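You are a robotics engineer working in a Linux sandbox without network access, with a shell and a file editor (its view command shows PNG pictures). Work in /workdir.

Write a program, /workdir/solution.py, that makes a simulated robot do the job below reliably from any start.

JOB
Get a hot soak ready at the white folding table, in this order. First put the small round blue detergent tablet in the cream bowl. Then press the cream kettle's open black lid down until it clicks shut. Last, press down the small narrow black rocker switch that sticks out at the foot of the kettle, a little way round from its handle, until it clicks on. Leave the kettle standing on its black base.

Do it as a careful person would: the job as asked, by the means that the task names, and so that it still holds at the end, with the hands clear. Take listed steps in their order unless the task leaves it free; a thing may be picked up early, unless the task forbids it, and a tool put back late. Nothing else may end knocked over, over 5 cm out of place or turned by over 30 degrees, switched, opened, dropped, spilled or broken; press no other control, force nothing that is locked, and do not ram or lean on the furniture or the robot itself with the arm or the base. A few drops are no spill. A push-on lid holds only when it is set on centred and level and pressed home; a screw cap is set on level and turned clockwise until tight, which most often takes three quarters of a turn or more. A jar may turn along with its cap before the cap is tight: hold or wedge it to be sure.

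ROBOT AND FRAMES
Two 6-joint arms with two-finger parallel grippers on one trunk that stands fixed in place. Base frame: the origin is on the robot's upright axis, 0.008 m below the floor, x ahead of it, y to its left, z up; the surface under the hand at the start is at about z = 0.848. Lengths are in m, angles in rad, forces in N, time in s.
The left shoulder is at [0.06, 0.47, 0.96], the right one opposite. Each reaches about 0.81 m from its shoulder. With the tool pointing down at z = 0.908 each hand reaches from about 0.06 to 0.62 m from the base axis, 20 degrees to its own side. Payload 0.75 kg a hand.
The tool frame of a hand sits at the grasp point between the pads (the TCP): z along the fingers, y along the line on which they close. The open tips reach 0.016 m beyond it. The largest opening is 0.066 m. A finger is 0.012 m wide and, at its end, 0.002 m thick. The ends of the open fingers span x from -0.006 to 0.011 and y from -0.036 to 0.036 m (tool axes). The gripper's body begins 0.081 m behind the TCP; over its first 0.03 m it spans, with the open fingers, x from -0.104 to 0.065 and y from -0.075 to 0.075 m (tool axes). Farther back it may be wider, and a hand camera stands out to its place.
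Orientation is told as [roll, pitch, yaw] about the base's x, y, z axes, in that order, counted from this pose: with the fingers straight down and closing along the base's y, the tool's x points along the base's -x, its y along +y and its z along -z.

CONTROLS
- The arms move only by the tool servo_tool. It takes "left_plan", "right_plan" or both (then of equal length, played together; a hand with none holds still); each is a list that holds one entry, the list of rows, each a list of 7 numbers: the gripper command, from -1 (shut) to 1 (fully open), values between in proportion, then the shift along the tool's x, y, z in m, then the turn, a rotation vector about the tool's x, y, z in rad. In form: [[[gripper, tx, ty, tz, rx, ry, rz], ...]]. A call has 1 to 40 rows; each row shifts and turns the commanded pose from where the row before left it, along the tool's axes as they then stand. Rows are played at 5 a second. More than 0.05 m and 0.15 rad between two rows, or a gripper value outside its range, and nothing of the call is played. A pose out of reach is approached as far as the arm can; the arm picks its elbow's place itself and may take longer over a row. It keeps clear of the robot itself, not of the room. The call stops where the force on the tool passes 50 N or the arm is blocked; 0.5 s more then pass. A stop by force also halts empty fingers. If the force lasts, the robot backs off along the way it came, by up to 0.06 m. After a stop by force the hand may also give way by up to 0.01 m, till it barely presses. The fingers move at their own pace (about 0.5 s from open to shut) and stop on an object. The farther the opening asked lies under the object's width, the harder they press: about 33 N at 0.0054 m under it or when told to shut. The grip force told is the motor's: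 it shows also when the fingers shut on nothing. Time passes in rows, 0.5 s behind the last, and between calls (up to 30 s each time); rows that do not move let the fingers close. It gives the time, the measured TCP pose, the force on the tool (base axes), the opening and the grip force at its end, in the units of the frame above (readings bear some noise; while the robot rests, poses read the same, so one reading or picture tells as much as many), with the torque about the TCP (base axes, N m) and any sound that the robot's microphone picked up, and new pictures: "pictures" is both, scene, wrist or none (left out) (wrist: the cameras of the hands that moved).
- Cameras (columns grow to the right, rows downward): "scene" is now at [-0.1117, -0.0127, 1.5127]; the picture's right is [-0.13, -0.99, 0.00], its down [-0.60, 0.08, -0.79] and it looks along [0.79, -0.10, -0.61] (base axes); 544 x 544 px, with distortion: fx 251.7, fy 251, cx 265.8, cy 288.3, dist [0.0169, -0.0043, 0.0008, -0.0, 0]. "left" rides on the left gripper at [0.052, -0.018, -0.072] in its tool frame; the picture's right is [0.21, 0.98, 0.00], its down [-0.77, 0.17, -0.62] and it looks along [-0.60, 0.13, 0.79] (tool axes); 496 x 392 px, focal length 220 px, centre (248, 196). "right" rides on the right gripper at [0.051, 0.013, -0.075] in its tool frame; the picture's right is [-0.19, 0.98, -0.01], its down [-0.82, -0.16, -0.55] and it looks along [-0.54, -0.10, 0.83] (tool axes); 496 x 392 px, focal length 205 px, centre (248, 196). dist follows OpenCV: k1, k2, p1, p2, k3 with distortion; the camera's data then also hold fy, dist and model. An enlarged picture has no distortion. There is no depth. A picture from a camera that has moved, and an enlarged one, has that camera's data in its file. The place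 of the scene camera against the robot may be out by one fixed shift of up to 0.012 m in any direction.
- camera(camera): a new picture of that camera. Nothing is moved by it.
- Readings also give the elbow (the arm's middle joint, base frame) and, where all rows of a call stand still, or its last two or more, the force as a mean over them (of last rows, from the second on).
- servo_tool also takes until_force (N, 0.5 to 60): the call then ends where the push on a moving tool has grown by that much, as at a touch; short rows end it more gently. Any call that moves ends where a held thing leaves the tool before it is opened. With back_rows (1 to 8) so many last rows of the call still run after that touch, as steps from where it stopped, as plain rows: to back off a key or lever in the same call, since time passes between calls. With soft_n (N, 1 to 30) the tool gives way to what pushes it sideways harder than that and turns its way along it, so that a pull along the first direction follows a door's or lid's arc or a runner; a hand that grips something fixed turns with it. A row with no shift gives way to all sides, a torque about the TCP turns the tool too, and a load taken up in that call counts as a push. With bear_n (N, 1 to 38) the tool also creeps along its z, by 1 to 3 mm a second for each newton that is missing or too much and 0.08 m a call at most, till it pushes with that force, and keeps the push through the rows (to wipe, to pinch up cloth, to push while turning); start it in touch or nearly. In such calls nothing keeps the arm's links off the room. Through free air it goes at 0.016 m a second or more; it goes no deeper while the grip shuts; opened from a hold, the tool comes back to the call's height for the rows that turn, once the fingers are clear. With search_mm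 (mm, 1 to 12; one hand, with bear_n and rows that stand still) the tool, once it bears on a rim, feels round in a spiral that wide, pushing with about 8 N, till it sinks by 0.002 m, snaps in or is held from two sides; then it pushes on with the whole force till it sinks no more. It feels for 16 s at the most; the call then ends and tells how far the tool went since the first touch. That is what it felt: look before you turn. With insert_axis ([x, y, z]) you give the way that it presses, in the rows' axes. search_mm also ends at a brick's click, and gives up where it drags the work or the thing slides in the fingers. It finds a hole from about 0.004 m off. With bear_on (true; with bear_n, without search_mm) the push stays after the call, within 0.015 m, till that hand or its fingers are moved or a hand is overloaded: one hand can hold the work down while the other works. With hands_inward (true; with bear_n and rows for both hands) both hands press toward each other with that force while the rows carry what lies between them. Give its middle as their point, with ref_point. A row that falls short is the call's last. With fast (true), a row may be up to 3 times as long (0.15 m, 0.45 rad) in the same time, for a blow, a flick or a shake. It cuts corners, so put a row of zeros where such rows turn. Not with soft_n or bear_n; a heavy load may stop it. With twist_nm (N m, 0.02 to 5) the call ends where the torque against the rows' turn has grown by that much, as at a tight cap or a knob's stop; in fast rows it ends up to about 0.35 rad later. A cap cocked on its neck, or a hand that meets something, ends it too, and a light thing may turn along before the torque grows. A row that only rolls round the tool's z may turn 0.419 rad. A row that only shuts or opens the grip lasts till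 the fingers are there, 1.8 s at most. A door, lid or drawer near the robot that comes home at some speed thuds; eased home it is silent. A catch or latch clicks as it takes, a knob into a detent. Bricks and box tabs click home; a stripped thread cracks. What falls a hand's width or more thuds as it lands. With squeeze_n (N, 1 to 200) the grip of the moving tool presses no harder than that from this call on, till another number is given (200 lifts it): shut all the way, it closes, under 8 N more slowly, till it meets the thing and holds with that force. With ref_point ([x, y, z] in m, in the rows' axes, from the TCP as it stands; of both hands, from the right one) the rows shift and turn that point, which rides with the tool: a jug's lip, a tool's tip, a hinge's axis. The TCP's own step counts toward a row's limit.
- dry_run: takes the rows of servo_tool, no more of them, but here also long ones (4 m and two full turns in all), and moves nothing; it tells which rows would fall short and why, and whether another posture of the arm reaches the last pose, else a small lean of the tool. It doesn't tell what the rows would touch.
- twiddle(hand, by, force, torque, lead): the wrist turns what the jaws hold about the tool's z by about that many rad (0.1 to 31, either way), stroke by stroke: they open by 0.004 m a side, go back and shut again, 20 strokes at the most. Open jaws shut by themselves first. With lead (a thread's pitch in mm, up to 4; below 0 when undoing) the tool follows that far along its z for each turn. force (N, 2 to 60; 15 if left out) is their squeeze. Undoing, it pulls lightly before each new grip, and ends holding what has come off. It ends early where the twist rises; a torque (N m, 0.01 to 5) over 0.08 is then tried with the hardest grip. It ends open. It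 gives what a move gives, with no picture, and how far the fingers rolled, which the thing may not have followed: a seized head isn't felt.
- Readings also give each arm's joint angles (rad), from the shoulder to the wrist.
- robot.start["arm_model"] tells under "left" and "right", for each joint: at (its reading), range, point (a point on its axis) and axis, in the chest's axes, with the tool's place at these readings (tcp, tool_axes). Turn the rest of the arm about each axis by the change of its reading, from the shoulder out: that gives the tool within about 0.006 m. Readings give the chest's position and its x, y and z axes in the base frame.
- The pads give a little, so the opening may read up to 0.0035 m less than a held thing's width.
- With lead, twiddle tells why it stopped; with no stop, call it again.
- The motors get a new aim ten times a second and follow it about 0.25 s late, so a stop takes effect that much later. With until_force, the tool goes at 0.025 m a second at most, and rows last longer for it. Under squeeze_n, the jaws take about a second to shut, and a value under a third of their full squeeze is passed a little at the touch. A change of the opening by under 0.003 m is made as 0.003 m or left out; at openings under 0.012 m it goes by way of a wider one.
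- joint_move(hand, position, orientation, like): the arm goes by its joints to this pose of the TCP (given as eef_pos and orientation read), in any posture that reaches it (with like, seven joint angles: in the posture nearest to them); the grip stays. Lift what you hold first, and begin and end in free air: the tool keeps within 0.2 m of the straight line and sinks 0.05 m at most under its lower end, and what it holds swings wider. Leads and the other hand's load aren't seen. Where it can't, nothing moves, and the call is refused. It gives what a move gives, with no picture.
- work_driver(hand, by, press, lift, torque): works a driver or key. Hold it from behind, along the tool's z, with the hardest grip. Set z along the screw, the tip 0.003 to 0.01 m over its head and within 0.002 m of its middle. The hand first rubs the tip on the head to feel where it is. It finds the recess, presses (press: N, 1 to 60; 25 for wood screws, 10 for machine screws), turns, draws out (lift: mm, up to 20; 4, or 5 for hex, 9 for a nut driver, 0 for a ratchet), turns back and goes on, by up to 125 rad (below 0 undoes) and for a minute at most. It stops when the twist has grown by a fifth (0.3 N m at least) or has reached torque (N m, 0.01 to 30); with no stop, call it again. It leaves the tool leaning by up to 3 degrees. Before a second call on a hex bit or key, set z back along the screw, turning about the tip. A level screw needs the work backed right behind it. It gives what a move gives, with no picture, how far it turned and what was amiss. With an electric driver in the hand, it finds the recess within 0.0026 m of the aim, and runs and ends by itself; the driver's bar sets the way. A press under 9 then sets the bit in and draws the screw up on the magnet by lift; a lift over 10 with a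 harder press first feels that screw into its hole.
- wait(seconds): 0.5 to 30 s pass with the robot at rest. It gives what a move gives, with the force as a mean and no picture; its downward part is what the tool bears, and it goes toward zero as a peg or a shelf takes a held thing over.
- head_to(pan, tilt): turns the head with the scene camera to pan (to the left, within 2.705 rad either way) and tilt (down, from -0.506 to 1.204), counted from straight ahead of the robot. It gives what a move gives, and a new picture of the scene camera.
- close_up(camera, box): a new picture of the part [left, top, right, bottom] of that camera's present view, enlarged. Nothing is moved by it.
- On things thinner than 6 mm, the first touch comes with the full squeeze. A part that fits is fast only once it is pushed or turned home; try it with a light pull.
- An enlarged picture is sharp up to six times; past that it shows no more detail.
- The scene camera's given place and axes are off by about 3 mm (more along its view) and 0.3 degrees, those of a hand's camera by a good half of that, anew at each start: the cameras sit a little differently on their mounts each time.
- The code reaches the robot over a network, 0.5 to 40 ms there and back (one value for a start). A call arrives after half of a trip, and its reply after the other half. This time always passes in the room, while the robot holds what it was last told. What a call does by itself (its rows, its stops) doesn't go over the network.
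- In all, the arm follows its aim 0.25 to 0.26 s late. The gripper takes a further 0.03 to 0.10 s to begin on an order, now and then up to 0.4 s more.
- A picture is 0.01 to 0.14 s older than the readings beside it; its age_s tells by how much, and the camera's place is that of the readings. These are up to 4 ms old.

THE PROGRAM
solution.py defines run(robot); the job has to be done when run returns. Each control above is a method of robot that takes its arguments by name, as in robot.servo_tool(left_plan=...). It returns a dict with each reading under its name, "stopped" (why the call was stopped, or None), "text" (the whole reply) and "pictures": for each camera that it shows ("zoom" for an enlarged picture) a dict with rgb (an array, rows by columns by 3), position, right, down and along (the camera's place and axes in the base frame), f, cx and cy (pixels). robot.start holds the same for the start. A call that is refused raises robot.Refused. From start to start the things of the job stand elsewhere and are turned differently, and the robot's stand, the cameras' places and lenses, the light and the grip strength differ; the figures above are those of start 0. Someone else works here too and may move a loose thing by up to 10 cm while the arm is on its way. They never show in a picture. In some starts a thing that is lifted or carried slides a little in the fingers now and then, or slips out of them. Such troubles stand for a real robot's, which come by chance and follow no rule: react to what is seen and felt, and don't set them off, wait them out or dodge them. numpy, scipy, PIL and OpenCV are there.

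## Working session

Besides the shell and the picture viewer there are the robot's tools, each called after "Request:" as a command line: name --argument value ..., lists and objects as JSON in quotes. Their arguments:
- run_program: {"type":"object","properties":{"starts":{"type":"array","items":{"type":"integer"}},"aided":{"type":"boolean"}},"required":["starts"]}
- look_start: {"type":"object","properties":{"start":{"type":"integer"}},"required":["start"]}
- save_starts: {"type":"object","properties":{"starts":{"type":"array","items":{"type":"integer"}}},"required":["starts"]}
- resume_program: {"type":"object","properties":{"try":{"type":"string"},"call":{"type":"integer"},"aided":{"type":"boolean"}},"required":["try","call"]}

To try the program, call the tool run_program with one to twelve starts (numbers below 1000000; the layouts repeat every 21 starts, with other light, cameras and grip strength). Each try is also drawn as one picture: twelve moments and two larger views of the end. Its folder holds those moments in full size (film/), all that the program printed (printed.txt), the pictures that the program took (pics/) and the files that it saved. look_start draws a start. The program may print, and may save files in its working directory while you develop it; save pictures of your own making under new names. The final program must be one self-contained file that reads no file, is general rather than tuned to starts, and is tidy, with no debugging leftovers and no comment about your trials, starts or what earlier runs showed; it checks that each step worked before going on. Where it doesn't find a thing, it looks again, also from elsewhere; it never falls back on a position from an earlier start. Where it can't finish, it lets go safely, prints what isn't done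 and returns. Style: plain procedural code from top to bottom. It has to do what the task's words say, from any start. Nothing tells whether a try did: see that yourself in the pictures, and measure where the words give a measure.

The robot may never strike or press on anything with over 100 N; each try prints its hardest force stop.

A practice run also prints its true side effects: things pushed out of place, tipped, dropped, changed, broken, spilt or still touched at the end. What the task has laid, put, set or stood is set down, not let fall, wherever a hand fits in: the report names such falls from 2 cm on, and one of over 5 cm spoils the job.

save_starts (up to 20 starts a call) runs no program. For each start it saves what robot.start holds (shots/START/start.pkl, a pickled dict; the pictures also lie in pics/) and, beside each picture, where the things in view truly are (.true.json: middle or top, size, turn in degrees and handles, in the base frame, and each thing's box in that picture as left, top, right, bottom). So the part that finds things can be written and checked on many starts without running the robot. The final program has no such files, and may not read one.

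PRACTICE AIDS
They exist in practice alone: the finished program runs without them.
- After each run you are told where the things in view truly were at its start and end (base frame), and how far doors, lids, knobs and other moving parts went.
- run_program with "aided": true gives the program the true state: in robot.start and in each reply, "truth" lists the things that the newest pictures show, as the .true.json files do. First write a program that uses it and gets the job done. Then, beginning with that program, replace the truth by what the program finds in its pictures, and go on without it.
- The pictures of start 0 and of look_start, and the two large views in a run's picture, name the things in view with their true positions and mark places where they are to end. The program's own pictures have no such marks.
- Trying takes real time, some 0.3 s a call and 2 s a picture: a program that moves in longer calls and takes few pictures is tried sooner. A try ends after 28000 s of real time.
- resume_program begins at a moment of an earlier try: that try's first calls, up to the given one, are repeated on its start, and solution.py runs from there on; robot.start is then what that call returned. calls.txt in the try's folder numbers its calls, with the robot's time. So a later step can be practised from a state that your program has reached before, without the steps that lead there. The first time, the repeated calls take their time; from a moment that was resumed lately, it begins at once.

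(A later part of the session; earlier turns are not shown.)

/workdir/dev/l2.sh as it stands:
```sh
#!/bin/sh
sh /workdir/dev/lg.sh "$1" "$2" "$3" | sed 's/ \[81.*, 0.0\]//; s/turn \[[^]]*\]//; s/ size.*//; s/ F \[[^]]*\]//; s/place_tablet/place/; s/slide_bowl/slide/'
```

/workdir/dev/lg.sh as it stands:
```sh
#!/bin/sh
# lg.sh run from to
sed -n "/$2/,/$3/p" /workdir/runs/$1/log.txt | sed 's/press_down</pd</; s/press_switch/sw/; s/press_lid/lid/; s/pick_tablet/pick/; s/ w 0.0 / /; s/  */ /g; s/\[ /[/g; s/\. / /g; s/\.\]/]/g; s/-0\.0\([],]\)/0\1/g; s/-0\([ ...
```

```bash
cd /workdir && d=$(ls runs | tail -1); echo $d; sh dev/l2.sh $d find_tablet cpu | awk '!/creep|pd</ || NR%4==0' | cut -c1-170 | head -50
```

```text
018_start27
7 find_tablet blue: [0.4344 -0.315 0.84 2.8949 0.901 0.9921]  match 0.98 TIPPED 1.6 ERR [5 3 5]
 8 63.1 r travel<_flip [0.417 -0.3601 0.9675] err [-2 -3 11] lean 0 L -1
 9 63.9 r move<travel [0.4221 -0.3554 0.9601] err [1 -2 14] lean 1 L 5
 10 65.8 r move<_flip [0.4231 -0.3557 0.8834] err [5 -1 14] lean 1 L 6 tab-tcp [6 38 -26] foot 0.835 tilt 90
 11 66.5 r move<_flip [0.4198 -0.3564 0.88 ] err [4 -1 11] lean 1 L 5 tab-tcp [9 38 -23] foot 0.835 tilt 90
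 12 67.2 r move<_flip [0.4196 -0.3564 0.8798] err [4 0 9] lean 1 L 2 tab-tcp [9 38 -23] foot 0.835 tilt 90
 13 67.9 r move<_flip [0.4188 -0.3567 0.8797] err [4 0 7] lean 1 L -1 tab-tcp [10 39 -23] foot 0.835 tilt 90
 14 68.6 r move<_flip [0.4172 -0.3571 0.8795] err [2 -1 4] lean 0 L -3 tab-tcp [12 39 -22] foot 0.835 tilt 90
 18 71.5 r creep<_flip [0.422 -0.3401 0.8874] err [1 -3 11] lean 1 L -2 tab-tcp [7 22 -30] foot 0.835 tilt 90
 22 74.4 r creep<_flip [0.4291 -0.3217 0.8842] err [2 -4 12] lean 1 L -1 tab-tcp [3 13 -27] foot 0.835 tilt 90
 26 77.2 r creep<_flip [0.4341 -0.3037 0.8843] err [3 -5 12] lean 1 L 1 tab-tcp [3 13 -27] foot 0.835 tilt 90
 28 79.7 r lift<rest [0.4313 -0.296 0.946 ] err [1 -3 -6] lean 1 L -8
 29 80.6 r lift<rest [0.4313 -0.2958 0.9645] err [1 -2 -7] lean 1 L -8
 30 83.2 r travel<rest [0.3 -0.4702 1.1605] err [0 0 1] lean 0 L -8
{'name': 'detergent tablet', 'centre': [0.437, -0.285, 0.857], 'size': [0.032, 0.031, 0.017], 'yaw': -9.0, 'tilt': 90, 'foot_top_z': [0.835, 0.879]}
36 find_kettle black: [0.558 0.0862 0.84 0.0753 1.0089 1.0059]  match 0.89 lid 1.4 ERR sw [6 1 0] hinge [5 3 1]
38 find_bowl cream: [0.6187 -0.2251 0.84 0 0.9993 1.0004]  match 0.97 
41 find_tablet blue: [0.4428 -0.2823 0.84 2.9436 0.9108 0.9913]  match 1.00 TIPPED 1.6 ERR [6 3 5]
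 42 87.6 r travel<pick [0.4441 -0.2866 0.9952] err [-1 -4 11] lean 1 L -2 w 0.0548
 43 88.3 r move<travel [0.4476 -0.2803 0.988 ] err [1 -1 15] lean 1 L 5 w 0.0548
44 sight_tablet blue: [0.4429 -0.286 0.8417 -0.1338 0.9108 1 ]  match 1.00 TIPPED 1.6 ERR [6 -1 7]
 45 90.8 r move<pick [0.4451 -0.284 0.9193] err [1 1 15] lean 1 L 5 w 0.0548
46 sight_tablet blue: [0.4407 -0.282 0.8438 -0.1211 0.9085 1 ]  match 0.98 TIPPED 1.6 ERR [4 3 9]
 47 92.1 r move<pick [0.4455 -0.2842 0.8942] err [3 0 15] lean 1 L 4 w 0.0548 tab-tcp [-9 -1 -37] foot 0.835 tilt 90
48 sight_tablet blue: [0.4412 -0.2888 0.8357 2.9424 0.9056 1 ]  match 0.92 TIPPED 1.6 ERR [4 -4 1]
 49 93.9 r move<pick [0.4444 -0.2884 0.864 ] err [4 0 16] lean 1 L 5 w 0.0548 tab-tcp [-7 3 -7] foot 0.835 tilt 90
50 sight_tablet blue: [0.4401 -0.28 0.8396 -0.1318 0.9167 1 ]  match 0.85 TIPPED 1.6 ERR [3 5 5]
 51 95.2 r move<pick [0.4387 -0.2837 0.8703] err [0 -3 -4] lean 1 L -6 w 0.0548 tab-tcp [-2 -1 -13] foot 0.835 tilt 90
 52 96.1 r move<pick [0.4411 -0.2812 0.8822] err [-1 -3 -7] lean 1 L -7 w 0.0548 tab-tcp [-4 -4 -25] foot 0.835 tilt 90
 53 96.9 r move<pick [0.4419 -0.2805 0.8857] err [-1 -3 -8] lean 1 L -8 w 0.0548 tab-tcp [-5 -4 -29] foot 0.835 tilt 90
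54 sight_tablet blue: [0.4418 -0.2896 0.8351 2.949 0.9167 1 ]  match 1.00 TIPPED 1.6 ERR [5 -5 0]
 55 98.2 r move<pick [0.4452 -0.2867 0.8895] err [0 1 -4] lean 1 L -1 w 0.0548 tab-tcp [-8 2 -32] foot 0.835 tilt 90
 56 98.9 r move<pick [0.4451 -0.2898 0.8895] err [1 0 -4] lean 1 L 0 w 0.0548 tab-tcp [-8 5 -32] foot 0.835 tilt 90
57 sight_tablet blue: [0.4407 -0.2811 0.841 -0.1198 0.9175 1 ]  match 0.93 TIPPED 1.6 ERR [4 4 6]
 58 99.9 r move<pick [0.4428 -0.2847 0.8896] err [1 -3 -5] lean 1 L -4 w 0.0548 tab-tcp [-6 0 -33] foot 0.835 tilt 90
 59 100.6 r move<pick [0.4415 -0.2826 0.8898] err [-1 -3 -5] lean 1 L -8 w 0.0548 tab-tcp [-5 -2 -33] foot 0.835 tilt 90
60 sight_tablet blue: [0.4413 -0.2887 0.837 2.9436 0.9094 1 ]  match 0.98 TIPPED 1.6 ERR [4 -4 2]
 61 101.9 r move<pick [0.4434 -0.2871 0.8897] err [-1 -1 -2] lean 1 L -2 w 0.0548 tab-tcp [-6 2 -33] foot 0.835 tilt 90
62 sight_tablet blue: [0.4405 -0.2807 0.8426 -0.1184 0.9149 1 ]  match 0.87 TIPPED 1.6 ERR [3 4 8]
 63 102.9 r move<pick [0.4435 -0.2845 0.8916] err [-1 -4 -3] lean 1 L -7 w 0.0548 tab-tcp [-7 -1 -35] foot 0.835 tilt 90
 64 103.6 r move<pick [0.4433 -0.2809 0.8929] err [-1 -3 -2] lean 1 L -6 w 0.0548 tab-tcp [-6 -4 -36] foot 0.835 tilt 90
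65 sight_tablet blue: [0.4425 -0.2892 0.8352 2.9515 0.9072 1 ]  match 1.00 TIPPED 1.6 ERR [5 -4 0]
 66 105.0 r move<pick [0.446 -0.2854 0.8907] err [1 1 3] lean 1 L 2 w 0.0548 tab-tcp [-9 0 -34] foot 0.835 tilt 90
 67 105.7 r move<pick [0.4457 -0.2891 0.8864] err [1 1 3] lean 1 L 1 w 0.0548 tab-tcp [-9 4 -29] foot 0.835 tilt 90
68 sight_tablet blue: [0.4406 -0.2807 0.8411 -0.127 0.9173 1 ]  match 0.95 TIPPED 1.6 ERR [4 4 6]
 69 106.7 r move<pick [0.4424 -0.2847 0.8866] err [0 -3 -1] lean 1 L -6 w 0.0548 tab-tcp [-5 0 -30] foot 0.835 tilt 90
 70 107.4 r move<pick [0.443 -0.2813 0.8886] err [0 -2 1] lean 1 L -6 w 0.0548 tab-tcp [-6 -4 -32] foot 0.835 tilt 90
71 sight_tablet blue: [0.4411 -0.2888 0.8367 2.9394 0.9094 1 ]  match 0.98 TIPPED 1.6 ERR [4 -4 2]
 72 108.8 r move<pick [0.4449 -0.2863 0.8884] err [2 1 3] lean 1 L 1 w 0.0548 tab-tcp [-8 1 -31] foot 0.835 tilt 90
 73 109.5 r move<pick [0.4433 -0.2888 0.8857] err [1 1 0] lean 1 L 0 w 0.0548 tab-tcp [-6 4 -29] foot 0.835 tilt 90
```

```bash
cd /workdir && wc -l dev/main.py && sed -n 1,420p dev/main.py
```

```text
1075 dev/main.py
"""Get a hot soak ready: tablet into the bowl, kettle lid shut, kettle switched on.

Things are found by fitting simple solid models to their outlines: first in the scene camera,
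then in the camera of the working hand, which tells where they are from the real fingertips.
A thing is a dict of its "parts" (convex point sets, each with a tone of 1 or 0), the "colour"
that tone 1 stands for, and its "place": x, y, z of its foot, yaw, scale and stretch in height.
"""
import cv2
import numpy as np
from scipy.ndimage import map_coordinates
from scipy.optimize import least_squares
from scipy.spatial import cKDTree
from scipy.spatial.transform import Rotation

UP = np.array([0.0, 0.0, 1.0])
FINGERS_DOWN = np.diag([-1.0, 1.0, -1.0])
SHOULDER = {"left": np.array([0.06, 0.47, 0.96]), "right": np.array([0.06, -0.47, 0.96])}
REST_FROM_SHOULDER = np.array([0.24, 0.0, 0.2])
WRIST_REACH, EASY_REACH = 0.596, 0.578
BOWL_REACH = 0.655  # farther from the shoulder, the hand leans too much to get into the bowl
WRIST_TO_TCP = 0.2
FINGERTIP = np.array([0.0025, 0.0, 0.016])
FULL_OPENING = 0.066
JOINT_STIFFNESS = np.array([190.0, 320.0, 130.0])  # shoulder, elbow and wrist, N m per rad
GRIP_FORCE, TOUCH_FORCE, HOLD_FORCE, PRESS_FORCE = 14, 11, 22, 47

WORK_AREA = ((0.15, 0.95), (-0.85, 0.85))
ROUGH_TABLE_HEIGHT = 0.84
HEAD_POSES = ((-0.15, 0.7), (-0.5, 0.75), (0.3, 0.7))

TABLET_RADIUS, TABLET_HEIGHT, TABLET_BLUE = 0.017, 0.017, 0.0085
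ON_EDGE, OVER = np.pi / 2, np.pi
BOWL_RADIUS, BOWL_FOOT, BOWL_HEIGHT, BOWL_FLOOR = 0.07, 0.044, 0.076, 0.004
BOWL_FLARE = np.arctan2(BOWL_RADIUS - BOWL_FOOT, BOWL_HEIGHT)
BOWL_GRIP = np.array([-0.065, 0.0, 0.066])

# The kettle's own frame: origin under its axis, x away from the handle.
LID_HINGE = np.array([-0.062, 0.0, 0.218])
LID_OPEN = np.radians(82)
LID_FRONT, LID_BACK = np.array([0.087, 0.026, 0.008]), np.array([0.042, 0.025, 0.008])
SWITCH_BEARING = np.radians(120)
SWITCH_TOP = np.array([0.115 * np.cos(SWITCH_BEARING), 0.115 * np.sin(SWITCH_BEARING), 0.043])


# ---------------------------------------------------------------- shapes

def turn(axes, angles):
    return Rotation.from_euler(axes, angles).as_matrix()


def ring(radius, height, count=48):
    angles = np.linspace(0, 2 * np.pi, count, endpoint=False)
    return np.c_[radius * np.cos(angles), radius * np.sin(angles), np.full(count, height)]


def cone(low_radius, low, high_radius, high, levels=2):
    steps = np.linspace([low_radius, low], [high_radius, high], levels)
    return np.vstack([ring(radius, height) for radius, height in steps])


def block(xs, ys, zs):
    return np.array([[x, y, z] for x in xs for y in ys for z in zs])


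def placed(points, place):
    size = place[4] * np.array([1.0, 1.0, place[5]])
    return (points * size) @ turn("z", place[3]).T + place[:3]


def apart(first, second):
    """The distance between points as seen from above."""
    return np.linalg.norm(first[..., :2] - second[..., :2], axis=-1)


def tablet_parts(tipped):
    """The white and the blue layer, tipped by this angle from lying blue side up."""
    half = TABLET_HEIGHT / 2
    white = cone(TABLET_RADIUS, -half, TABLET_RADIUS, half - TABLET_BLUE) @ turn("x", tipped).T
    blue = cone(TABLET_RADIUS, half - TABLET_BLUE, TABLET_RADIUS, half) @ turn("x", tipped).T
    foot = min(white[:, 2].min(), blue[:, 2].min()) * UP
    return [(white - foot, 0), (blue - foot, 1)]


def bowl_parts():
    return [(cone(BOWL_FOOT, 0, BOWL_RADIUS, BOWL_HEIGHT), 1)]


def kettle_parts(lid_angle):
    """Base, body, lid, the grip of the handle and the switch."""
    lid = cone(0.06, 0, 0.03, 0.008)
    lid[:, 0] = np.minimum(lid[:, 0], 0.044) + 0.0605
    ball = 0.011 * np.vstack([ring(np.cos(a), np.sin(a), 12) for a in np.linspace(-1.3, 1.3, 6)])
    handle = np.vstack([ball + [-0.127, 0, 0.085], ball + [-0.1225, 0, 0.175]])
    switch = block((0.09, 0.1267), (-0.0105, 0.0105), (0.035, 0.0427))
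    return [(cone(0.091, 0, 0.091, 0.0234), 1), (cone(0.0794, 0.0328, 0.061, 0.215), 0),
            (lid @ turn("y", -lid_angle).T + LID_HINGE, 1), (handle, 1),
            (switch @ turn("z", SWITCH_BEARING).T, 1)]


def switch_parts():
    """The kettle's foot with the switch. The base counts as unknown, as the kettle has play on it."""
    neck = block((0.079, 0.1), (-0.0047, 0.0047), (0.036, 0.0417))
    paddle = block((0.1, 0.127), (-0.0107, 0.0107), (0.035, 0.0427))
    return [(cone(0.098, 0, 0.098, 0.0234), np.nan), (cone(0.079, 0.0234, 0.079, 0.0328), 1),
            (cone(0.0794, 0.0328, 0.079, 0.06), 0),
            (neck @ turn("z", SWITCH_BEARING).T, 1), (paddle @ turn("z", SWITCH_BEARING).T, 1)]


def finger_shapes(opening):
    finger = np.vstack([block((-0.005, 0.011), (-0.002, 0.005), (0.018,)),
                        block((-0.024, 0.027), (-0.002, 0.017), (-0.036,)),
                        block((-0.022, 0.023), (-0.002, 0.021), (-0.055,))])
    return [(finger + [0, opening / 2, 0]) * [1, side, 1] for side in (1, -1)]


# ---------------------------------------------------------------- pictures

def project(view, points):
    offset = points - view["position"]
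    depth = np.maximum(offset @ view["along"], 0.005)
    x, y = offset @ view["right"] / depth, offset @ view["down"] / depth
    k1, k2, p1, p2, k3 = view.get("dist", np.zeros(5))
    r2 = np.minimum(x * x + y * y, 4.0)
    radial = 1 + r2 * (k1 + r2 * (k2 + r2 * k3))
    u = x * radial + 2 * p1 * x * y + p2 * (r2 + 2 * x * x)
    v = y * radial + 2 * p2 * x * y + p1 * (r2 + 2 * y * y)
    return np.stack([view["cx"] + view["f"] * u, view["cy"] + view.get("fy", view["f"]) * v], -1) - 0.5


def on_level(view, pixels, height):
    """Where the rays through these pixels meet a level plane."""
    lens = np.array([[view["f"], 0, view["cx"]], [0, view.get("fy", view["f"]), view["cy"]], [0, 0, 1]])
    flat = cv2.undistortPoints(np.reshape(pixels, (-1, 1, 2)) + 0.5, lens, view.get("dist"))[:, 0]
    rays = flat @ [view["right"], view["down"]] + view["along"]
    return view["position"] + rays * (height - view["position"][2]) / np.minimum(rays[:, 2:], -0.01)


def sample(image, pixels):
    return map_coordinates(image, [pixels[..., 1], pixels[..., 0]], order=1, cval=np.nan)


def fill(image, pixels, value):
    hull = cv2.convexHull(np.clip(pixels, -2000, 2000).astype(np.float32))
    cv2.fillConvexPoly(image, np.round(hull * 8).astype(np.int32), value, shift=3)


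def grown(mask, pixels):
    return cv2.dilate(mask.astype(np.uint8), np.ones((2 * pixels + 1,) * 2, np.uint8)) > 0


def analysed(picture):
    """The picture with maps of its colours, judged against the white of the table."""
    rgb = cv2.GaussianBlur(picture["rgb"].astype(np.float32), (0, 0), 0.8) + 6
    paleness = rgb.min(2)
    rgb /= np.median(rgb[paleness >= np.percentile(paleness, 80)], axis=0)
    red, green, blue = np.log(rgb).transpose(2, 0, 1)
    light = rgb.max(2)
    yellow = (red + green) / 2 - blue
    plain = (np.abs(yellow - 0.1) < 0.3) & (np.abs(red - green) < 0.2)
    blueness = np.minimum(blue - red, 3 * (blue - green))
    cream = cv2.GaussianBlur(yellow, (0, 0), 0.8) / 0.07
    return dict(picture, light=light, pale=plain & (light > 0.45),
                black=np.clip((0.6 - light) / 0.33, 0, 1),
                blue=np.clip((blueness - 0.15) / 0.45, 0, 1) * np.clip((light - 0.3) / 0.1, 0, 1),
                cream=np.where(grown(~plain | (light < 0.3), 2), np.nan, cream))


def scene_view(job):
    return analysed(job["robot"].camera(camera="scene")["pictures"]["scene"])


def scene_close_up(job, view, centre, radius):
    size = np.array(view["light"].shape[::-1])
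    half = max(int(radius * view["f"] / ((centre - view["position"]) @ view["along"])), size[0] // 12)
    middle = np.clip(project(view, centre), half, size - half).astype(int)
    box = np.r_[middle - half, middle + half].tolist()
    return analysed(job["robot"].close_up(camera="scene", box=box)["pictures"]["zoom"])


def hand_view(job, hand):
    view = analysed(job["robot"].camera(camera=hand)["pictures"][hand])
    view["tcp"], axes = read_pose(job, hand)
    view["fingers"] = [project(view, finger @ axes.T + view["tcp"])
                       for finger in finger_shapes(job["reading"][hand + "_width"])]
    return view


# ---------------------------------------------------------------- fitting models to pictures

def model_pixels(view, points, fit):
    """Pixels of a model's points. A fit is a place and the unread turn of the hand about its TCP."""
    pivot = view.get("tcp", view["position"])
    return project(view, (placed(points, fit) - pivot) @ Rotation.from_rotvec(fit[6:]).as_matrix() + pivot)


def drawing(view, parts, fit):
    """The tones that the model would show; unknown behind the fingers."""
    image = np.zeros_like(view["light"])
    distances = [np.linalg.norm(placed(points.mean(0), fit) - view["position"]) for points, _ in parts]
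    for index in np.argsort(distances)[::-1]:
        points, tone = parts[index]
        fill(image, model_pixels(view, points, fit), tone)
    for finger in view.get("fingers", []):
        fill(image, finger, np.nan)
    return image


def visible_edges(view, parts, fit):
    """Model points along the edges that show, with their normals in the picture toward tone 0."""
    points, normals = [], []
    for corners, _ in parts:
        pixels = model_pixels(view, corners, fit)
        loop = cv2.convexHull(pixels.astype(np.float32), returnPoints=False).ravel()
        loop = np.append(loop, loop[0])
        sides = np.diff(pixels[loop], axis=0)
        lengths = np.linalg.norm(sides, axis=1) + 1e-9
        along = np.interp(np.arange(0, lengths.sum() - 1, 3), np.r_[0, lengths.cumsum()], range(len(loop)))
        side, share = along.astype(int), along[:, None] % 1
        points.append(corners[loop[side]] * (1 - share) + corners[loop[side + 1]] * share)
        normals.append(sides[side, ::-1] * [1, -1] / lengths[side, None])
    points, normals = np.vstack(points), np.vstack(normals)
    pixels, image = model_pixels(view, points, fit), drawing(view, parts, fit)
    step = sample(image, pixels - 2 * normals) - sample(image, pixels + 2 * normals)
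    shown = np.abs(step) > 0.9
    return points[shown], normals[shown] * np.sign(step[shown, None])


def edge_strength(tones, pixels, normals, width):
    return np.nan_to_num(sample(tones, pixels - width * normals) - sample(tones, pixels + width * normals))


def misfit(change, view, guess, spread, points, targets, normals, slack):
    """Residuals of a fit, in which stray edges count for little, and of its way from the guess."""
    gaps = ((model_pixels(view, points, guess + change * spread) - targets) * normals).sum(1)
    return np.r_[0.5 * slack * np.sign(gaps) * np.sqrt(np.log1p((gaps / slack) ** 2)), change]


def fitted(view, thing, spread, search):
    """The thing moved onto its outline, which is looked for within so many pixels.

    spread tells how unsure each number of its place is; "match" is the share of the outline found.
    """
    tones, parts = view[thing["colour"]], thing["parts"]
    guess = np.r_[thing["place"], 0, 0, 0]
    spread = np.r_[spread, [0.05 if "tcp" in view else 0] * 3]
    change = np.zeros(9)
    for stage, reach in enumerate((search, 10, 7, 5, 3, 3)):
        fit = guess + change * spread
        points, normals = visible_edges(view, parts, fit)
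        if len(points) < 12:
            return dict(thing, match=0.0, fit=guess)
        pixels = model_pixels(view, points, fit)
        if stage == 0:
            shifts = np.mgrid[-reach:reach + 1:2, -reach:reach + 1:2].reshape(2, -1).T
            strength = edge_strength(tones, pixels + shifts[:, None], normals, 4)
            targets = pixels + shifts[np.clip(strength, -1, 1).sum(1).argmax()]
            found = np.ones(len(points), bool)
        else:
            offsets = np.arange(-reach, reach + 0.1, 0.25)[:, None]
            probes = pixels + offsets[:, None] * normals
            strength = sum(edge_strength(tones, probes, normals, width) for width in (1, 2)) / 2
            targets = pixels + offsets[(strength * (1 - 0.2 * (offsets / reach) ** 2)).argmax(0)] * normals
            found = strength.max(0) > 0.2
        change = least_squares(misfit, change, max_nfev=12, args=(
            view, guess, spread, points[found], targets[found], normals[found], reach / 3)).x
    fit = guess + change * spread
    gaps = ((model_pixels(view, points, fit) - targets) * normals).sum(1)
    known = np.isfinite(sample(tones, pixels - 2 * normals) + sample(tones, pixels + 2 * normals))
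    match = np.mean(found & (np.abs(gaps) < 2)) / max(np.mean(known | found), 0.6)
    return dict(thing, place=fit[:6], fit=fit, view=view, match=match)


def overlap(view, thing, fit):
    """How well the model's tones cover those of the picture around it, from 0 to 1."""
    image = drawing(view, thing["parts"], fit)
    near = grown(image == 1, 25) & ~np.isnan(image)
    tones = view[thing["colour"]][near]
    return np.minimum(image[near], tones).sum() / max(np.maximum(image[near], tones).sum(), 1)


# ---------------------------------------------------------------- finding the things

def likely_spots(view, tones, table, inside, outside):
    """The three spots of the table where points inside a round thing best stand out from points outside.

    The x of these points runs away from the camera.
    """
    spots = block(np.arange(*WORK_AREA[0], 0.01), np.arange(*WORK_AREA[1], 0.01), [table])
    away = spots - view["position"]
    facing = turn("z", np.arctan2(away[:, 1:2], away[:, :1])).transpose(0, 2, 1)
    inner = sample(tones, project(view, inside @ facing + spots[:, None]))
    outer = sample(tones, project(view, outside @ facing + spots[:, None]))
    level = np.nansum(outer, axis=1) / np.maximum(np.isfinite(outer).sum(1), 1)
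    contrast = np.nan_to_num(np.clip(inner - level[:, None], -1, 1)).mean(1)
    on_table = sample(view["pale"].astype(np.float32), project(view, outside @ facing + spots[:, None]))
    scores, best = contrast * np.nan_to_num(on_table).mean(1), []
    for _ in range(3):
        best.append(spots[np.argmax(scores)])
        scores[apart(spots, best[-1]) < 0.1] = -np.inf
    return best


def fit_kettle(view, spot):
    """The kettle at this spot: first its foot, then the way it is turned, then how far its lid is open."""
    kettle = dict(parts=kettle_parts(0)[:2], colour="black", place=np.r_[spot, 0, 1, 1])
    kettle = dict(fitted(view, kettle, [0.03, 0.03, 0, 0, 0.1, 0], 30), parts=kettle_parts(0))
    yaws = np.radians(np.arange(-180, 180, 4))
    scores = [overlap(view, kettle, kettle["fit"] + yaw * np.eye(9)[3]) for yaw in yaws]
    kettle["place"][3] = yaws[np.argmax(scores)]
    options = [fitted(view, dict(kettle, lid=angle, parts=kettle_parts(angle)), [0.02, 0.02, 0, 0.1, 0.05, 0.02], 4)
               for angle in np.linspace(0, LID_OPEN, 4)]
    return max(options, key=lambda option: option["match"])


def find_kettle(job, view):
    front = ring(1, 0, 16)[5:12]
    black = np.vstack([0.088 * front + 0.018 * UP, ring(0.025, 0.218, 4)])
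    bright = np.vstack([0.115 * front, 0.072 * front + 0.1 * UP])
    for spot in likely_spots(view, view["black"], job["table"], black, bright):
        kettle = fit_kettle(scene_close_up(job, view, spot + 0.15 * UP, 0.22), spot)
        if kettle["match"] > 0.5:
            return kettle
    return None


def without_kettle(job, view):
    cream = view["cream"].copy()
    fill(cream, project(view, placed(cone(0.095, 0, 0.066, 0.22), job["kettle"]["place"])), np.nan)
    return dict(view, cream=cream)


def find_bowl(job, view):
    inside = np.vstack([ring(0.05, BOWL_HEIGHT, 12), ring(0.03, 0.045, 6), ring(0.03, 0.015, 6)])
    outside = np.vstack([np.roll(ring(0.1, BOWL_HEIGHT, 16), 4, axis=0)[:9], ring(0.08, 0, 16)[5:12]])
    spots = likely_spots(view, without_kettle(job, view)["cream"], job["table"], inside, outside)
    if "bowl" in job:
        spots.insert(1, rescaled(job["bowl"], job["table"])["place"][:3])
    for spot in spots:
        close = without_kettle(job, scene_close_up(job, view, spot + 0.04 * UP, 0.22))
        bowl = dict(parts=bowl_parts(), colour="cream", place=np.r_[spot, 0, 1, 1])
        bowl = fitted(close, bowl, [0.03, 0.03, 0, 0, 0.08, 0.04], 30)
        if bowl["match"] > 0.42:
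            return bowl
    return None


def blue_spots(view, table):
    """Where blue patches of about a tablet's size lie on pale ground, the likeliest first."""
    count, labels, stats, centres = cv2.connectedComponentsWithStats((view["blue"] > 0.3).astype(np.uint8))
    spots, scores = [], []
    for label in range(1, count):
        spot = on_level(view, centres[label], table + 0.012)[0]
        ray = spot - view["position"]
        full_area = np.pi * (TABLET_RADIUS * view["f"]) ** 2 * np.linalg.norm(ray) / (ray @ view["along"]) ** 3
        size = stats[label, cv2.CC_STAT_AREA] / full_area
        if not 0.03 < size < 3 or not all(low < at < high for at, (low, high) in zip(spot, WORK_AREA)):
            continue
        ground = view["pale"][grown(labels == label, 6) & ~grown(labels == label, 2)].mean()
        if ground > 0.35:
            spots.append(np.r_[spot[:2], table])
            scores.append(ground * min(size, 1 / size) ** 0.25)
    return [spots[index] for index in np.argsort(scores)[::-1]]


def fit_tablet(view, spot, scale, spread):
    """The tablet at this spot, lying whichever way suits the picture best, or None."""
    best, best_score = None, 0.45
    for tipped, yaw in [(0, 0), (OVER, 0)] + [(ON_EDGE, yaw) for yaw in np.arange(12) * np.pi / 6]:
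        tablet = dict(parts=tablet_parts(tipped), colour="blue", place=np.r_[spot, yaw, scale, 1], tipped=tipped)
        tablet = fitted(view, tablet, spread, 24)
        score = overlap(view, tablet, tablet["fit"])
        if score > best_score and tablet["match"] > 0.5:
            best, best_score = tablet, score
        if best_score > 0.85:
            break
    return best


def find_tablet(job, view):
    for spot in blue_spots(view, job["table"])[:3]:
        tablet = fit_tablet(scene_close_up(job, view, spot, 0.1), spot, 1, [0.02, 0.02, 0, 0.2, 0.1, 0.04])
        if tablet is not None:
            return tablet
    return None


def find_clutter(job, view):
    """Points on each of the low things of strong colour that lie about on the table."""
    other = (~view["pale"]).astype(np.uint8)
    other[grown(view["blue"] > 0.4, 2)] = 0
    for points, _ in job["kettle"]["parts"]:
        fill(other, project(view, placed(points, job["kettle"]["place"])), 1)
    count, labels, stats, _ = cv2.connectedComponentsWithStats(other)
    patches = [on_level(view, np.argwhere(labels == label)[:, ::-1], job["table"] + 0.018)
               for label in range(1, count) if stats[label, cv2.CC_STAT_AREA] >= 6]
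    return [points for points in patches if np.ptp(points, axis=0).max() < 0.2]


def bowl_contents(bowl):
    """Points, from the bowl's foot, on what already lies in the bowl in the picture that it was found in."""
    view = bowl["view"]
    other = np.isnan(view["cream"]) & ~grown(view["blue"] > 0.3, 20)
    spots = np.vstack([ring(radius, 0.03, 24) for radius in np.arange(0.002, 0.05, 0.006)])
    spots = spots[sample(other.astype(np.float32), model_pixels(view, spots, bowl["fit"])) > 0.5]
    return np.vstack([spots - depth * UP for depth in (0, 0.008, 0.016, 0.024)])


def look_for(job, name, finder):
    """Find a thing with the scene camera; failing that, with the arms away and the head turned."""
    thing = finder(job, scene_view(job))
    for pan, tilt in HEAD_POSES[::-1]:
        if thing is None:
            for hand in SHOULDER:
                rest(job, hand)
            job["robot"].head_to(pan=pan, tilt=tilt)
            thing = finder(job, scene_view(job))
    if thing is None:
        raise RuntimeError(f"the {name} is nowhere to be seen")
    job[name] = thing
    return thing
```

```bash
cd /workdir && sed -n 420,780p dev/main.py
```

```text
    return thing


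def rescaled(thing, table):
    """What the scene camera saw, moved along its line of sight onto a table of this height."""
    place, eye = thing["place"].copy(), thing["view"]["position"]
    ratio = (eye[2] - table) / (eye[2] - place[2])
    place[:3] = eye + ratio * (place[:3] - eye)
    place[4] *= ratio
    return dict(thing, place=place)


def for_hand(job, thing):
    """Where a thing that the scene camera saw is expected by the arm's readings."""
    thing = rescaled(thing, job["table"])
    thing["place"][:2] += job["scene_offset"]
    return thing


def sight(job, hand, thing):
    """The thing as the hand's own camera sees it, or None where it isn't about there."""
    view = hand_view(job, hand)
    guesses = [dict(thing, place=thing["place"] + np.r_[depth * view["along"], 0, 0, 0]) for depth in (0, -0.012, 0.012)]
    fits = [fitted(view, guess, [0.012, 0.012, 0.008, 0.01, 0, 0], 50) for guess in guesses]
    seen = next(fit for fit in fits if fit["match"] > max(other["match"] for other in fits) - 0.05)
    near = np.linalg.norm(seen["place"][:3] - thing["place"][:3]) < 0.035
    return seen if near and seen["match"] > 0.55 else None


def confirm(job, hand, name, finder):
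    """A thing as seen from the hand that has come up to it, or None if it isn't there any more."""
    expected = for_hand(job, job[name])
    seen = sight(job, hand, expected)
    again = finder(job, scene_view(job))
    if again is None:
        return seen
    return (seen or expected) if apart(for_hand(job, again)["place"], expected["place"]) < 0.015 else None


def sight_tablet(job, hand, near):
    """The tablet as the hand's own camera sees it in the neighbourhood of this point, or None."""
    view, scale = hand_view(job, hand), for_hand(job, job["tablet"])["place"][4]
    spots = [spot for spot in blue_spots(view, job["table"]) if apart(spot, near) < 0.15]
    return fit_tablet(view, spots[0], scale, [0.05, 0.05, 0.02, 0.2, 0, 0]) if spots else None


# ---------------------------------------------------------------- choosing poses

def bearing(hand, point):
    return np.arctan2(point[1] - SHOULDER[hand][1], point[0] - SHOULDER[hand][0])


def nearest_hand(*points):
    return min(SHOULDER, key=lambda hand: max(np.linalg.norm(point - SHOULDER[hand]) for point in points))


def reaching_axes(hand, points, heading, least_lean=0.0, reach=WRIST_REACH):
    """Tool axes leaning toward the heading just enough to reach all these points, or None."""
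    for lean in np.arange(least_lean, np.radians(80), 0.01):
        axes = turn("yz", [-lean, heading]) @ FINGERS_DOWN
        wrists = np.array(points) - WRIST_TO_TCP * axes[:, 2]
        if np.linalg.norm(wrists - SHOULDER[hand], axis=1).max() < reach:
            return axes
    return None


def pressing_axes(hand, points):
    """Tool axes that lean clear of the kettle and, where possible, leave the elbow bent. Or None."""
    heading, lean = bearing(hand, points[-1]), np.radians(35)
    axes = reaching_axes(hand, points, heading, lean, EASY_REACH)
    return reaching_axes(hand, points, heading, lean) if axes is None else axes


def obstacles(job, without="tablet"):
    """A search tree of points on everything that the hand has to keep off."""
    handle = block((-0.09, -0.115, -0.138), (-0.01, 0.01), np.arange(0.04, 0.21, 0.02))
    walls = dict(kettle=[cone(0.091, 0.02, 0.064, 0.22, 12), handle], tablet=[],
                 bowl=[cone(BOWL_FOOT, 0, BOWL_RADIUS, BOWL_HEIGHT, 12)])
    points = [np.zeros((1, 3))] + [patch + np.r_[job["scene_offset"], 0] for patch in job["clutter"]]
    for name in walls:
        if name in job and name != without:
            shape = np.vstack(walls[name] + [corners for corners, _ in job[name]["parts"]])
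            points.append(placed(shape, for_hand(job, job[name])["place"]))
    return cKDTree(np.vstack(points))


def clearance(job, tree, hand, position, axes, opening):
    """The gap between the obstacles and the hand with its forearm, both taken as rows of balls."""
    lens, side = job["lens"][hand], opening / 2
    rods = [([0.02, lens[1], -0.083, 0.005], [*lens[:2], -0.08, 0.005]),
            ([*(lens + [0.003, 0, -0.004]), 0.012], [*(lens + [0.008, 0, -0.01]), 0.012]),
            ([0.018, -0.065, -0.093, 0.012], [0.018, 0.065, -0.093, 0.012]),
            ([-0.018, -0.065, -0.093, 0.012], [-0.018, 0.065, -0.093, 0.012]),
            ([-0.1, 0, -0.13, 0.03], [0, 0, -0.14, 0.035])]
    for sign in (1, -1):
        for edge in (0.018, -0.016):
            knuckle = [edge, sign * (side + 0.009), -0.04, 0.01]
            rods += [([0.0025 + edge / 5, sign * (side + 0.001), 0.014, 0.003], knuckle),
                     (knuckle, [0.7 * edge, sign * (side + 0.012), -0.08, 0.009])]
    balls = np.vstack([np.linspace(start, end, 7) for start, end in rods])
    wrist = position - WRIST_TO_TCP * axes[:, 2]
    forearm = np.linspace(wrist, (wrist + SHOULDER[hand]) / 2, 7)
    return min((tree.query(balls[:, :3] @ axes.T + position)[0] - balls[:, 3]).min(),
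               tree.query(forearm)[0].min() - 0.04)


def blend(start, end, share):
    """The pose this far from one pose to another."""
    swing = Rotation.from_matrix(start[1].T @ end[1]).as_rotvec()
    return start[0] + share * (end[0] - start[0]), start[1] @ Rotation.from_rotvec(share * swing).as_matrix()


def grasp_point(tablet, axes):
    """The TCP's place with the fingertips round the tablet, a little above the table."""
    height = 0.012 if tablet["tipped"] == ON_EDGE else 0.006
    pads = FINGERTIP - [0, 0, 0.005]
    return tablet["place"][:3] + (height + 0.005) * UP - axes @ pads


def grasp_axes(job, hand, tablet, opening):
    """The way to hold the hand that keeps it farthest from the tablet's neighbours."""
    foot, tree = tablet["place"][:3], obstacles(job)
    swings = np.radians(np.arange(-90, 91, 15))
    if tablet["tipped"] == ON_EDGE:
        swings = (tablet["place"][3] - bearing(hand, foot)) % (np.pi / 2) - np.array([0, np.pi / 2])
    best, best_score = None, -np.inf
    for swing in swings:
        axes = reaching_axes(hand, [foot + 0.02 * UP, foot + 0.06 * UP], bearing(hand, foot) + swing)
        if axes is not None:
            gap = min(clearance(job, tree, hand, grasp_point(tablet, axes) + height * UP, axes, opening)
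                      for height in (0, 0.03, 0.06))
            score = min(gap, 0.03) - 0.004 * abs(swing) - 0.02 * np.hypot(*axes[:2, 2])
            if score > best_score:
                best, best_score = axes, score
    if best is None:
        raise RuntimeError("the tablet is out of reach")
    return best


def release_pose(job, hand, held, opening, contents):
    """The TCP's place from the bowl's foot, and its axes, with the held tablet on the bowl's floor."""
    foot = for_hand(job, job["bowl"])["place"][:3]
    tree = cKDTree(np.vstack([obstacles(dict(job, clutter=[])).data, foot + contents]))
    spots = np.vstack([ring(0, 0, 1), ring(0.008, 0, 8), ring(0.015, 0, 12), ring(0.021, 0, 12)])
    best, best_score = None, -np.inf
    for spot in spots:
        for swing in np.radians([0, -20, 20, -45, 45, -80, 80]):
            axes = reaching_axes(hand, [foot + spot + 0.03 * UP], bearing(hand, foot) + swing)
            if axes is None:
                continue
            tablet = held @ axes.T
            position = foot + spot + np.r_[-tablet[:, :2].mean(0), BOWL_FLOOR - tablet[:, 2].min()]
            gap = min(clearance(job, tree, hand, position, axes, opening), tree.query(tablet + position)[0].min())
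            score = min(gap, 0.02) - 0.002 * abs(swing) - 0.05 * np.linalg.norm(spot)
            if score > best_score:
                best, best_score = (position - foot, axes), score
    if best is None:
        raise RuntimeError("the bowl is out of reach")
    return best


def raised(hand, position, axes, height):
    """The pose so far above this one, leaning further where the arm's reach calls for it."""
    position = position + height * UP
    sideways = np.cross(position - SHOULDER[hand], UP)
    step = Rotation.from_rotvec(0.01 * sideways / np.linalg.norm(sideways)).as_matrix()
    for _ in range(60):
        if np.linalg.norm(position - WRIST_TO_TCP * axes[:, 2] - SHOULDER[hand]) > WRIST_REACH + 0.003:
            axes = step @ axes
    return position, axes


# ---------------------------------------------------------------- moving

def read_pose(job, hand):
    reading = job["reading"]
    return np.array(reading[hand + "_eef_pos"]), turn("xyz", reading[hand + "_orientation"]) @ FINGERS_DOWN


def play(job, hand, poses, step=0.03, **options):
    """Lead the hand's command through these poses. Tells whether it ran without a stop."""
    grip = 2 * job["opening"][hand] / FULL_OPENING - 1
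    rows, last = [], job["command"][hand]
    for pose in poses:
        swing = Rotation.from_matrix(last[1].T @ pose[1]).as_rotvec()
        count = int(max(np.linalg.norm(pose[0] - last[0]) / step, np.linalg.norm(swing) / 0.12)) + 1
        for index in range(count):
            shift = blend(last, pose, index / count)[1].T @ (pose[0] - last[0])
            rows.append(np.r_[grip, shift / count, swing / count].tolist())
        last = pose
    for first in range(0, len(rows), 40):
        job["reading"] = job["robot"].servo_tool(**{hand + "_plan": [rows[first:first + 40]]}, **options)
        job["clicked"] |= "click" in str(job["reading"].get("heard"))
        if job["reading"]["stopped"]:
            job["command"][hand] = read_pose(job, hand)
            return False
    job["command"][hand] = last
    return True


def set_opening(job, hand, opening):
    job["opening"][hand] = min(opening, FULL_OPENING)
    play(job, hand, [job["command"][hand]] * 2, squeeze_n=GRIP_FORCE)


def move(job, hand, position, axes, within=0.008, step=0.012):
    """Go straight to a pose, then make up what the soft joints leave. Tells whether it ran freely."""
    missing = position - read_pose(job, hand)[0]
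    for share in (1, 0.8, 0.6, 0.6, 0.6):
        command = job["command"][hand][0] + share * missing
        if np.linalg.norm(command - position) > 0.06 or not play(job, hand, [(command, axes)], step):
            return False
        missing = position - read_pose(job, hand)[0]
        missing[2] *= abs(missing[2]) > 1.5 * within
        if np.linalg.norm(missing) < within:
            break
    return True


def travel(job, hand, position, axes, step=0.03):
    """Go to a pose by the shortest of a few ways that keeps the hand clear of the things."""
    start, end, tree = read_pose(job, hand), (position, axes), obstacles(job)
    middle, middle_axes = blend(start, end, 0.5)
    home = SHOULDER[hand] + REST_FROM_SHOULDER
    best, best_score = None, -np.inf
    for via in (middle, middle + 0.06 * UP, 0.7 * middle + 0.3 * home, 0.4 * middle + 0.6 * home, home):
        pose = raised(hand, via, middle_axes, 0)
        gap = min(clearance(job, tree, hand, *blend(pose, far, share), job["opening"][hand])
                  for far in (start, end) for share in np.linspace(0, 0.9, 8))
        score = min(gap, 0.04) - 0.1 * np.linalg.norm(via - middle)
        if score > best_score:
            best, best_score = pose, score
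    sag = max(job["command"][hand][0][2] - start[0][2], 0) * UP
    if not play(job, hand, [(best[0] + sag, best[1]), end], step):
        return False
    return np.linalg.norm(position - read_pose(job, hand)[0]) < 0.01 or move(job, hand, position, axes)


def lift(job, hand, height):
    """Go straight up until the TCP is at least about this high. Tells whether it got there."""
    for _ in range(4):
        missing = height - read_pose(job, hand)[0][2]
        if missing < 0.008:
            return True
        play(job, hand, [raised(hand, *job["command"][hand], missing + 0.005)], step=0.015)
    return False


def creep(job, hand, position):
    """Go level to a point in steps so short that the soft arm keeps its height."""
    for _ in range(60):
        missing = position - read_pose(job, hand)[0]
        distance = np.linalg.norm(missing[:2])
        command, axes = job["command"][hand]
        step = np.r_[missing[:2] * 0.005 / max(distance, 0.005), 0.7 * missing[2]]
        if distance < 0.004 or not play(job, hand, [(command + step, axes)]):
            break


def rest(job, hand):
    home = SHOULDER[hand] + REST_FROM_SHOULDER
    ease_off(job, hand, 0.05)
    if np.linalg.norm(home - read_pose(job, hand)[0]) > 0.03:
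        lift(job, hand, job["table"] + 0.12)
        travel(job, hand, home, FINGERS_DOWN)


def load(job, hand):
    """How hard the hand presses down, judged by the shoulder's torque, in which friction shows least."""
    arm = read_pose(job, hand)[0] - SHOULDER[hand]
    torque = np.cross(arm, job["reading"][hand + "_contact_force"]) + job["reading"][hand + "_moment"]
    return torque @ np.cross(arm, UP) / (arm[:2] @ arm[:2])


def yielding(job, hand):
    """The shift and turn by which the command has to lead the soft arm to press straight down, per m of depth."""
    position, axes = read_pose(job, hand)
    joints = np.array([SHOULDER[hand], job["reading"][hand + "_elbow"], position - WRIST_TO_TCP * axes[:, 2]])
    turns = np.cross(position + axes @ FINGERTIP - joints, -UP) / JOINT_STIFFNESS[:, None]
    shift = np.cross(turns, position - joints).sum(0)
    return shift / -shift[2], turns.sum(0) / -shift[2]


def press_down(job, hand, lowest, force):
    """Sink in small steps toward the lowest point. Tells whether a click or this force came before it."""
    command, axes = job["command"][hand]
    shift, swing = yielding(job, hand)
    step, sunk, lead = 0.003, 0.003, 0.0
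    job["clicked"] = False
    while not job["clicked"] and (lead < 0.004 or load(job, hand) < force):
        position = read_pose(job, hand)[0]
        if position[2] < lowest[2] or lead > 0.16:
            return False
        if sunk > step / 2:
            command = command + np.r_[np.clip(0.5 * (lowest - position)[:2], -0.001, 0.001), 0]
        job["unloaded"][hand] = command, axes
        pose = command + lead * shift - step * UP, Rotation.from_rotvec(lead * swing).as_matrix() @ axes
        if not play(job, hand, [pose]):
            break
        sunk = min(position[2] - read_pose(job, hand)[0][2], lead + step)
        command, lead = command - sunk * UP, lead + step - sunk
    return True


def ease_off(job, hand, rise=0.0):
    """Take the force of a press away, and then draw the hand up by about so much."""
    if hand in job["unloaded"]:
        command, axes = job["unloaded"].pop(hand)
        play(job, hand, [(command, axes), raised(hand, command, axes, rise)], step=0.015)


# ---------------------------------------------------------------- the tablet

def holding(job, hand):
    return job["opening"][hand] == 0 and job["reading"][hand + "_width"] > 0.001


def in_bowl(tablet, bowl):
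    return tablet is not None and apart(tablet["place"], bowl["place"]) < BOWL_FOOT * bowl["place"][4]


def carrying_height(job):
    return job["table"] + BOWL_HEIGHT * job["bowl"]["place"][4:].prod() + 0.05


def learn_table(job, from_scene, from_hand):
    """Take the table's height and the scene camera's offset from two sightings of one thing."""
    offset = from_hand["place"][:2] - rescaled(from_scene, from_hand["place"][2])["place"][:2]
    job["table"] = from_hand["place"][2]
    if np.linalg.norm(offset) < 0.035:
        job["scene_offset"] = offset


def pick_tablet(job, hand):
    """Home in on the tablet and grip it. Gives its points in the tool's axes, or None."""
    tablet = for_hand(job, job["tablet"])
    opening = 2 * TABLET_RADIUS * tablet["place"][4] + 0.024
    job["opening"][hand] = min(opening, FULL_OPENING)
    heights = [carrying_height(job) - job["table"] - 0.01, 0.05, 0.022, 0.0]
    stage = 0
    for _ in range(14):
        if stage == 0:
            axes = grasp_axes(job, hand, tablet, opening)
            lift(job, hand, carrying_height(job))
            arrived = travel(job, hand, *raised(hand, grasp_point(tablet, axes), axes, heights[0]))
        else:
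            arrived = move(job, hand, *raised(hand, grasp_point(tablet, axes), axes, heights[stage]), within=0.003)
        seen = sight_tablet(job, hand, tablet["place"]) if arrived else None
        if seen is None:
            return None
        shift = np.linalg.norm(seen["place"][:2] - tablet["place"][:2])
        tablet = seen
        if stage < 3:
            learn_table(job, job["tablet"], seen)
        stage = stage + 1 if shift < (0.035, 0.02, 0.007, 0.006)[stage] else min(stage, 2) if shift < 0.015 else 0
        if stage == 4:
            set_opening(job, hand, 0)
            position, axes = job["picked_at"] = read_pose(job, hand)
            points = placed(np.vstack([points for points, _ in tablet["parts"]]), tablet["place"])
            return (points - position) @ axes if holding(job, hand) else None
    return None
```

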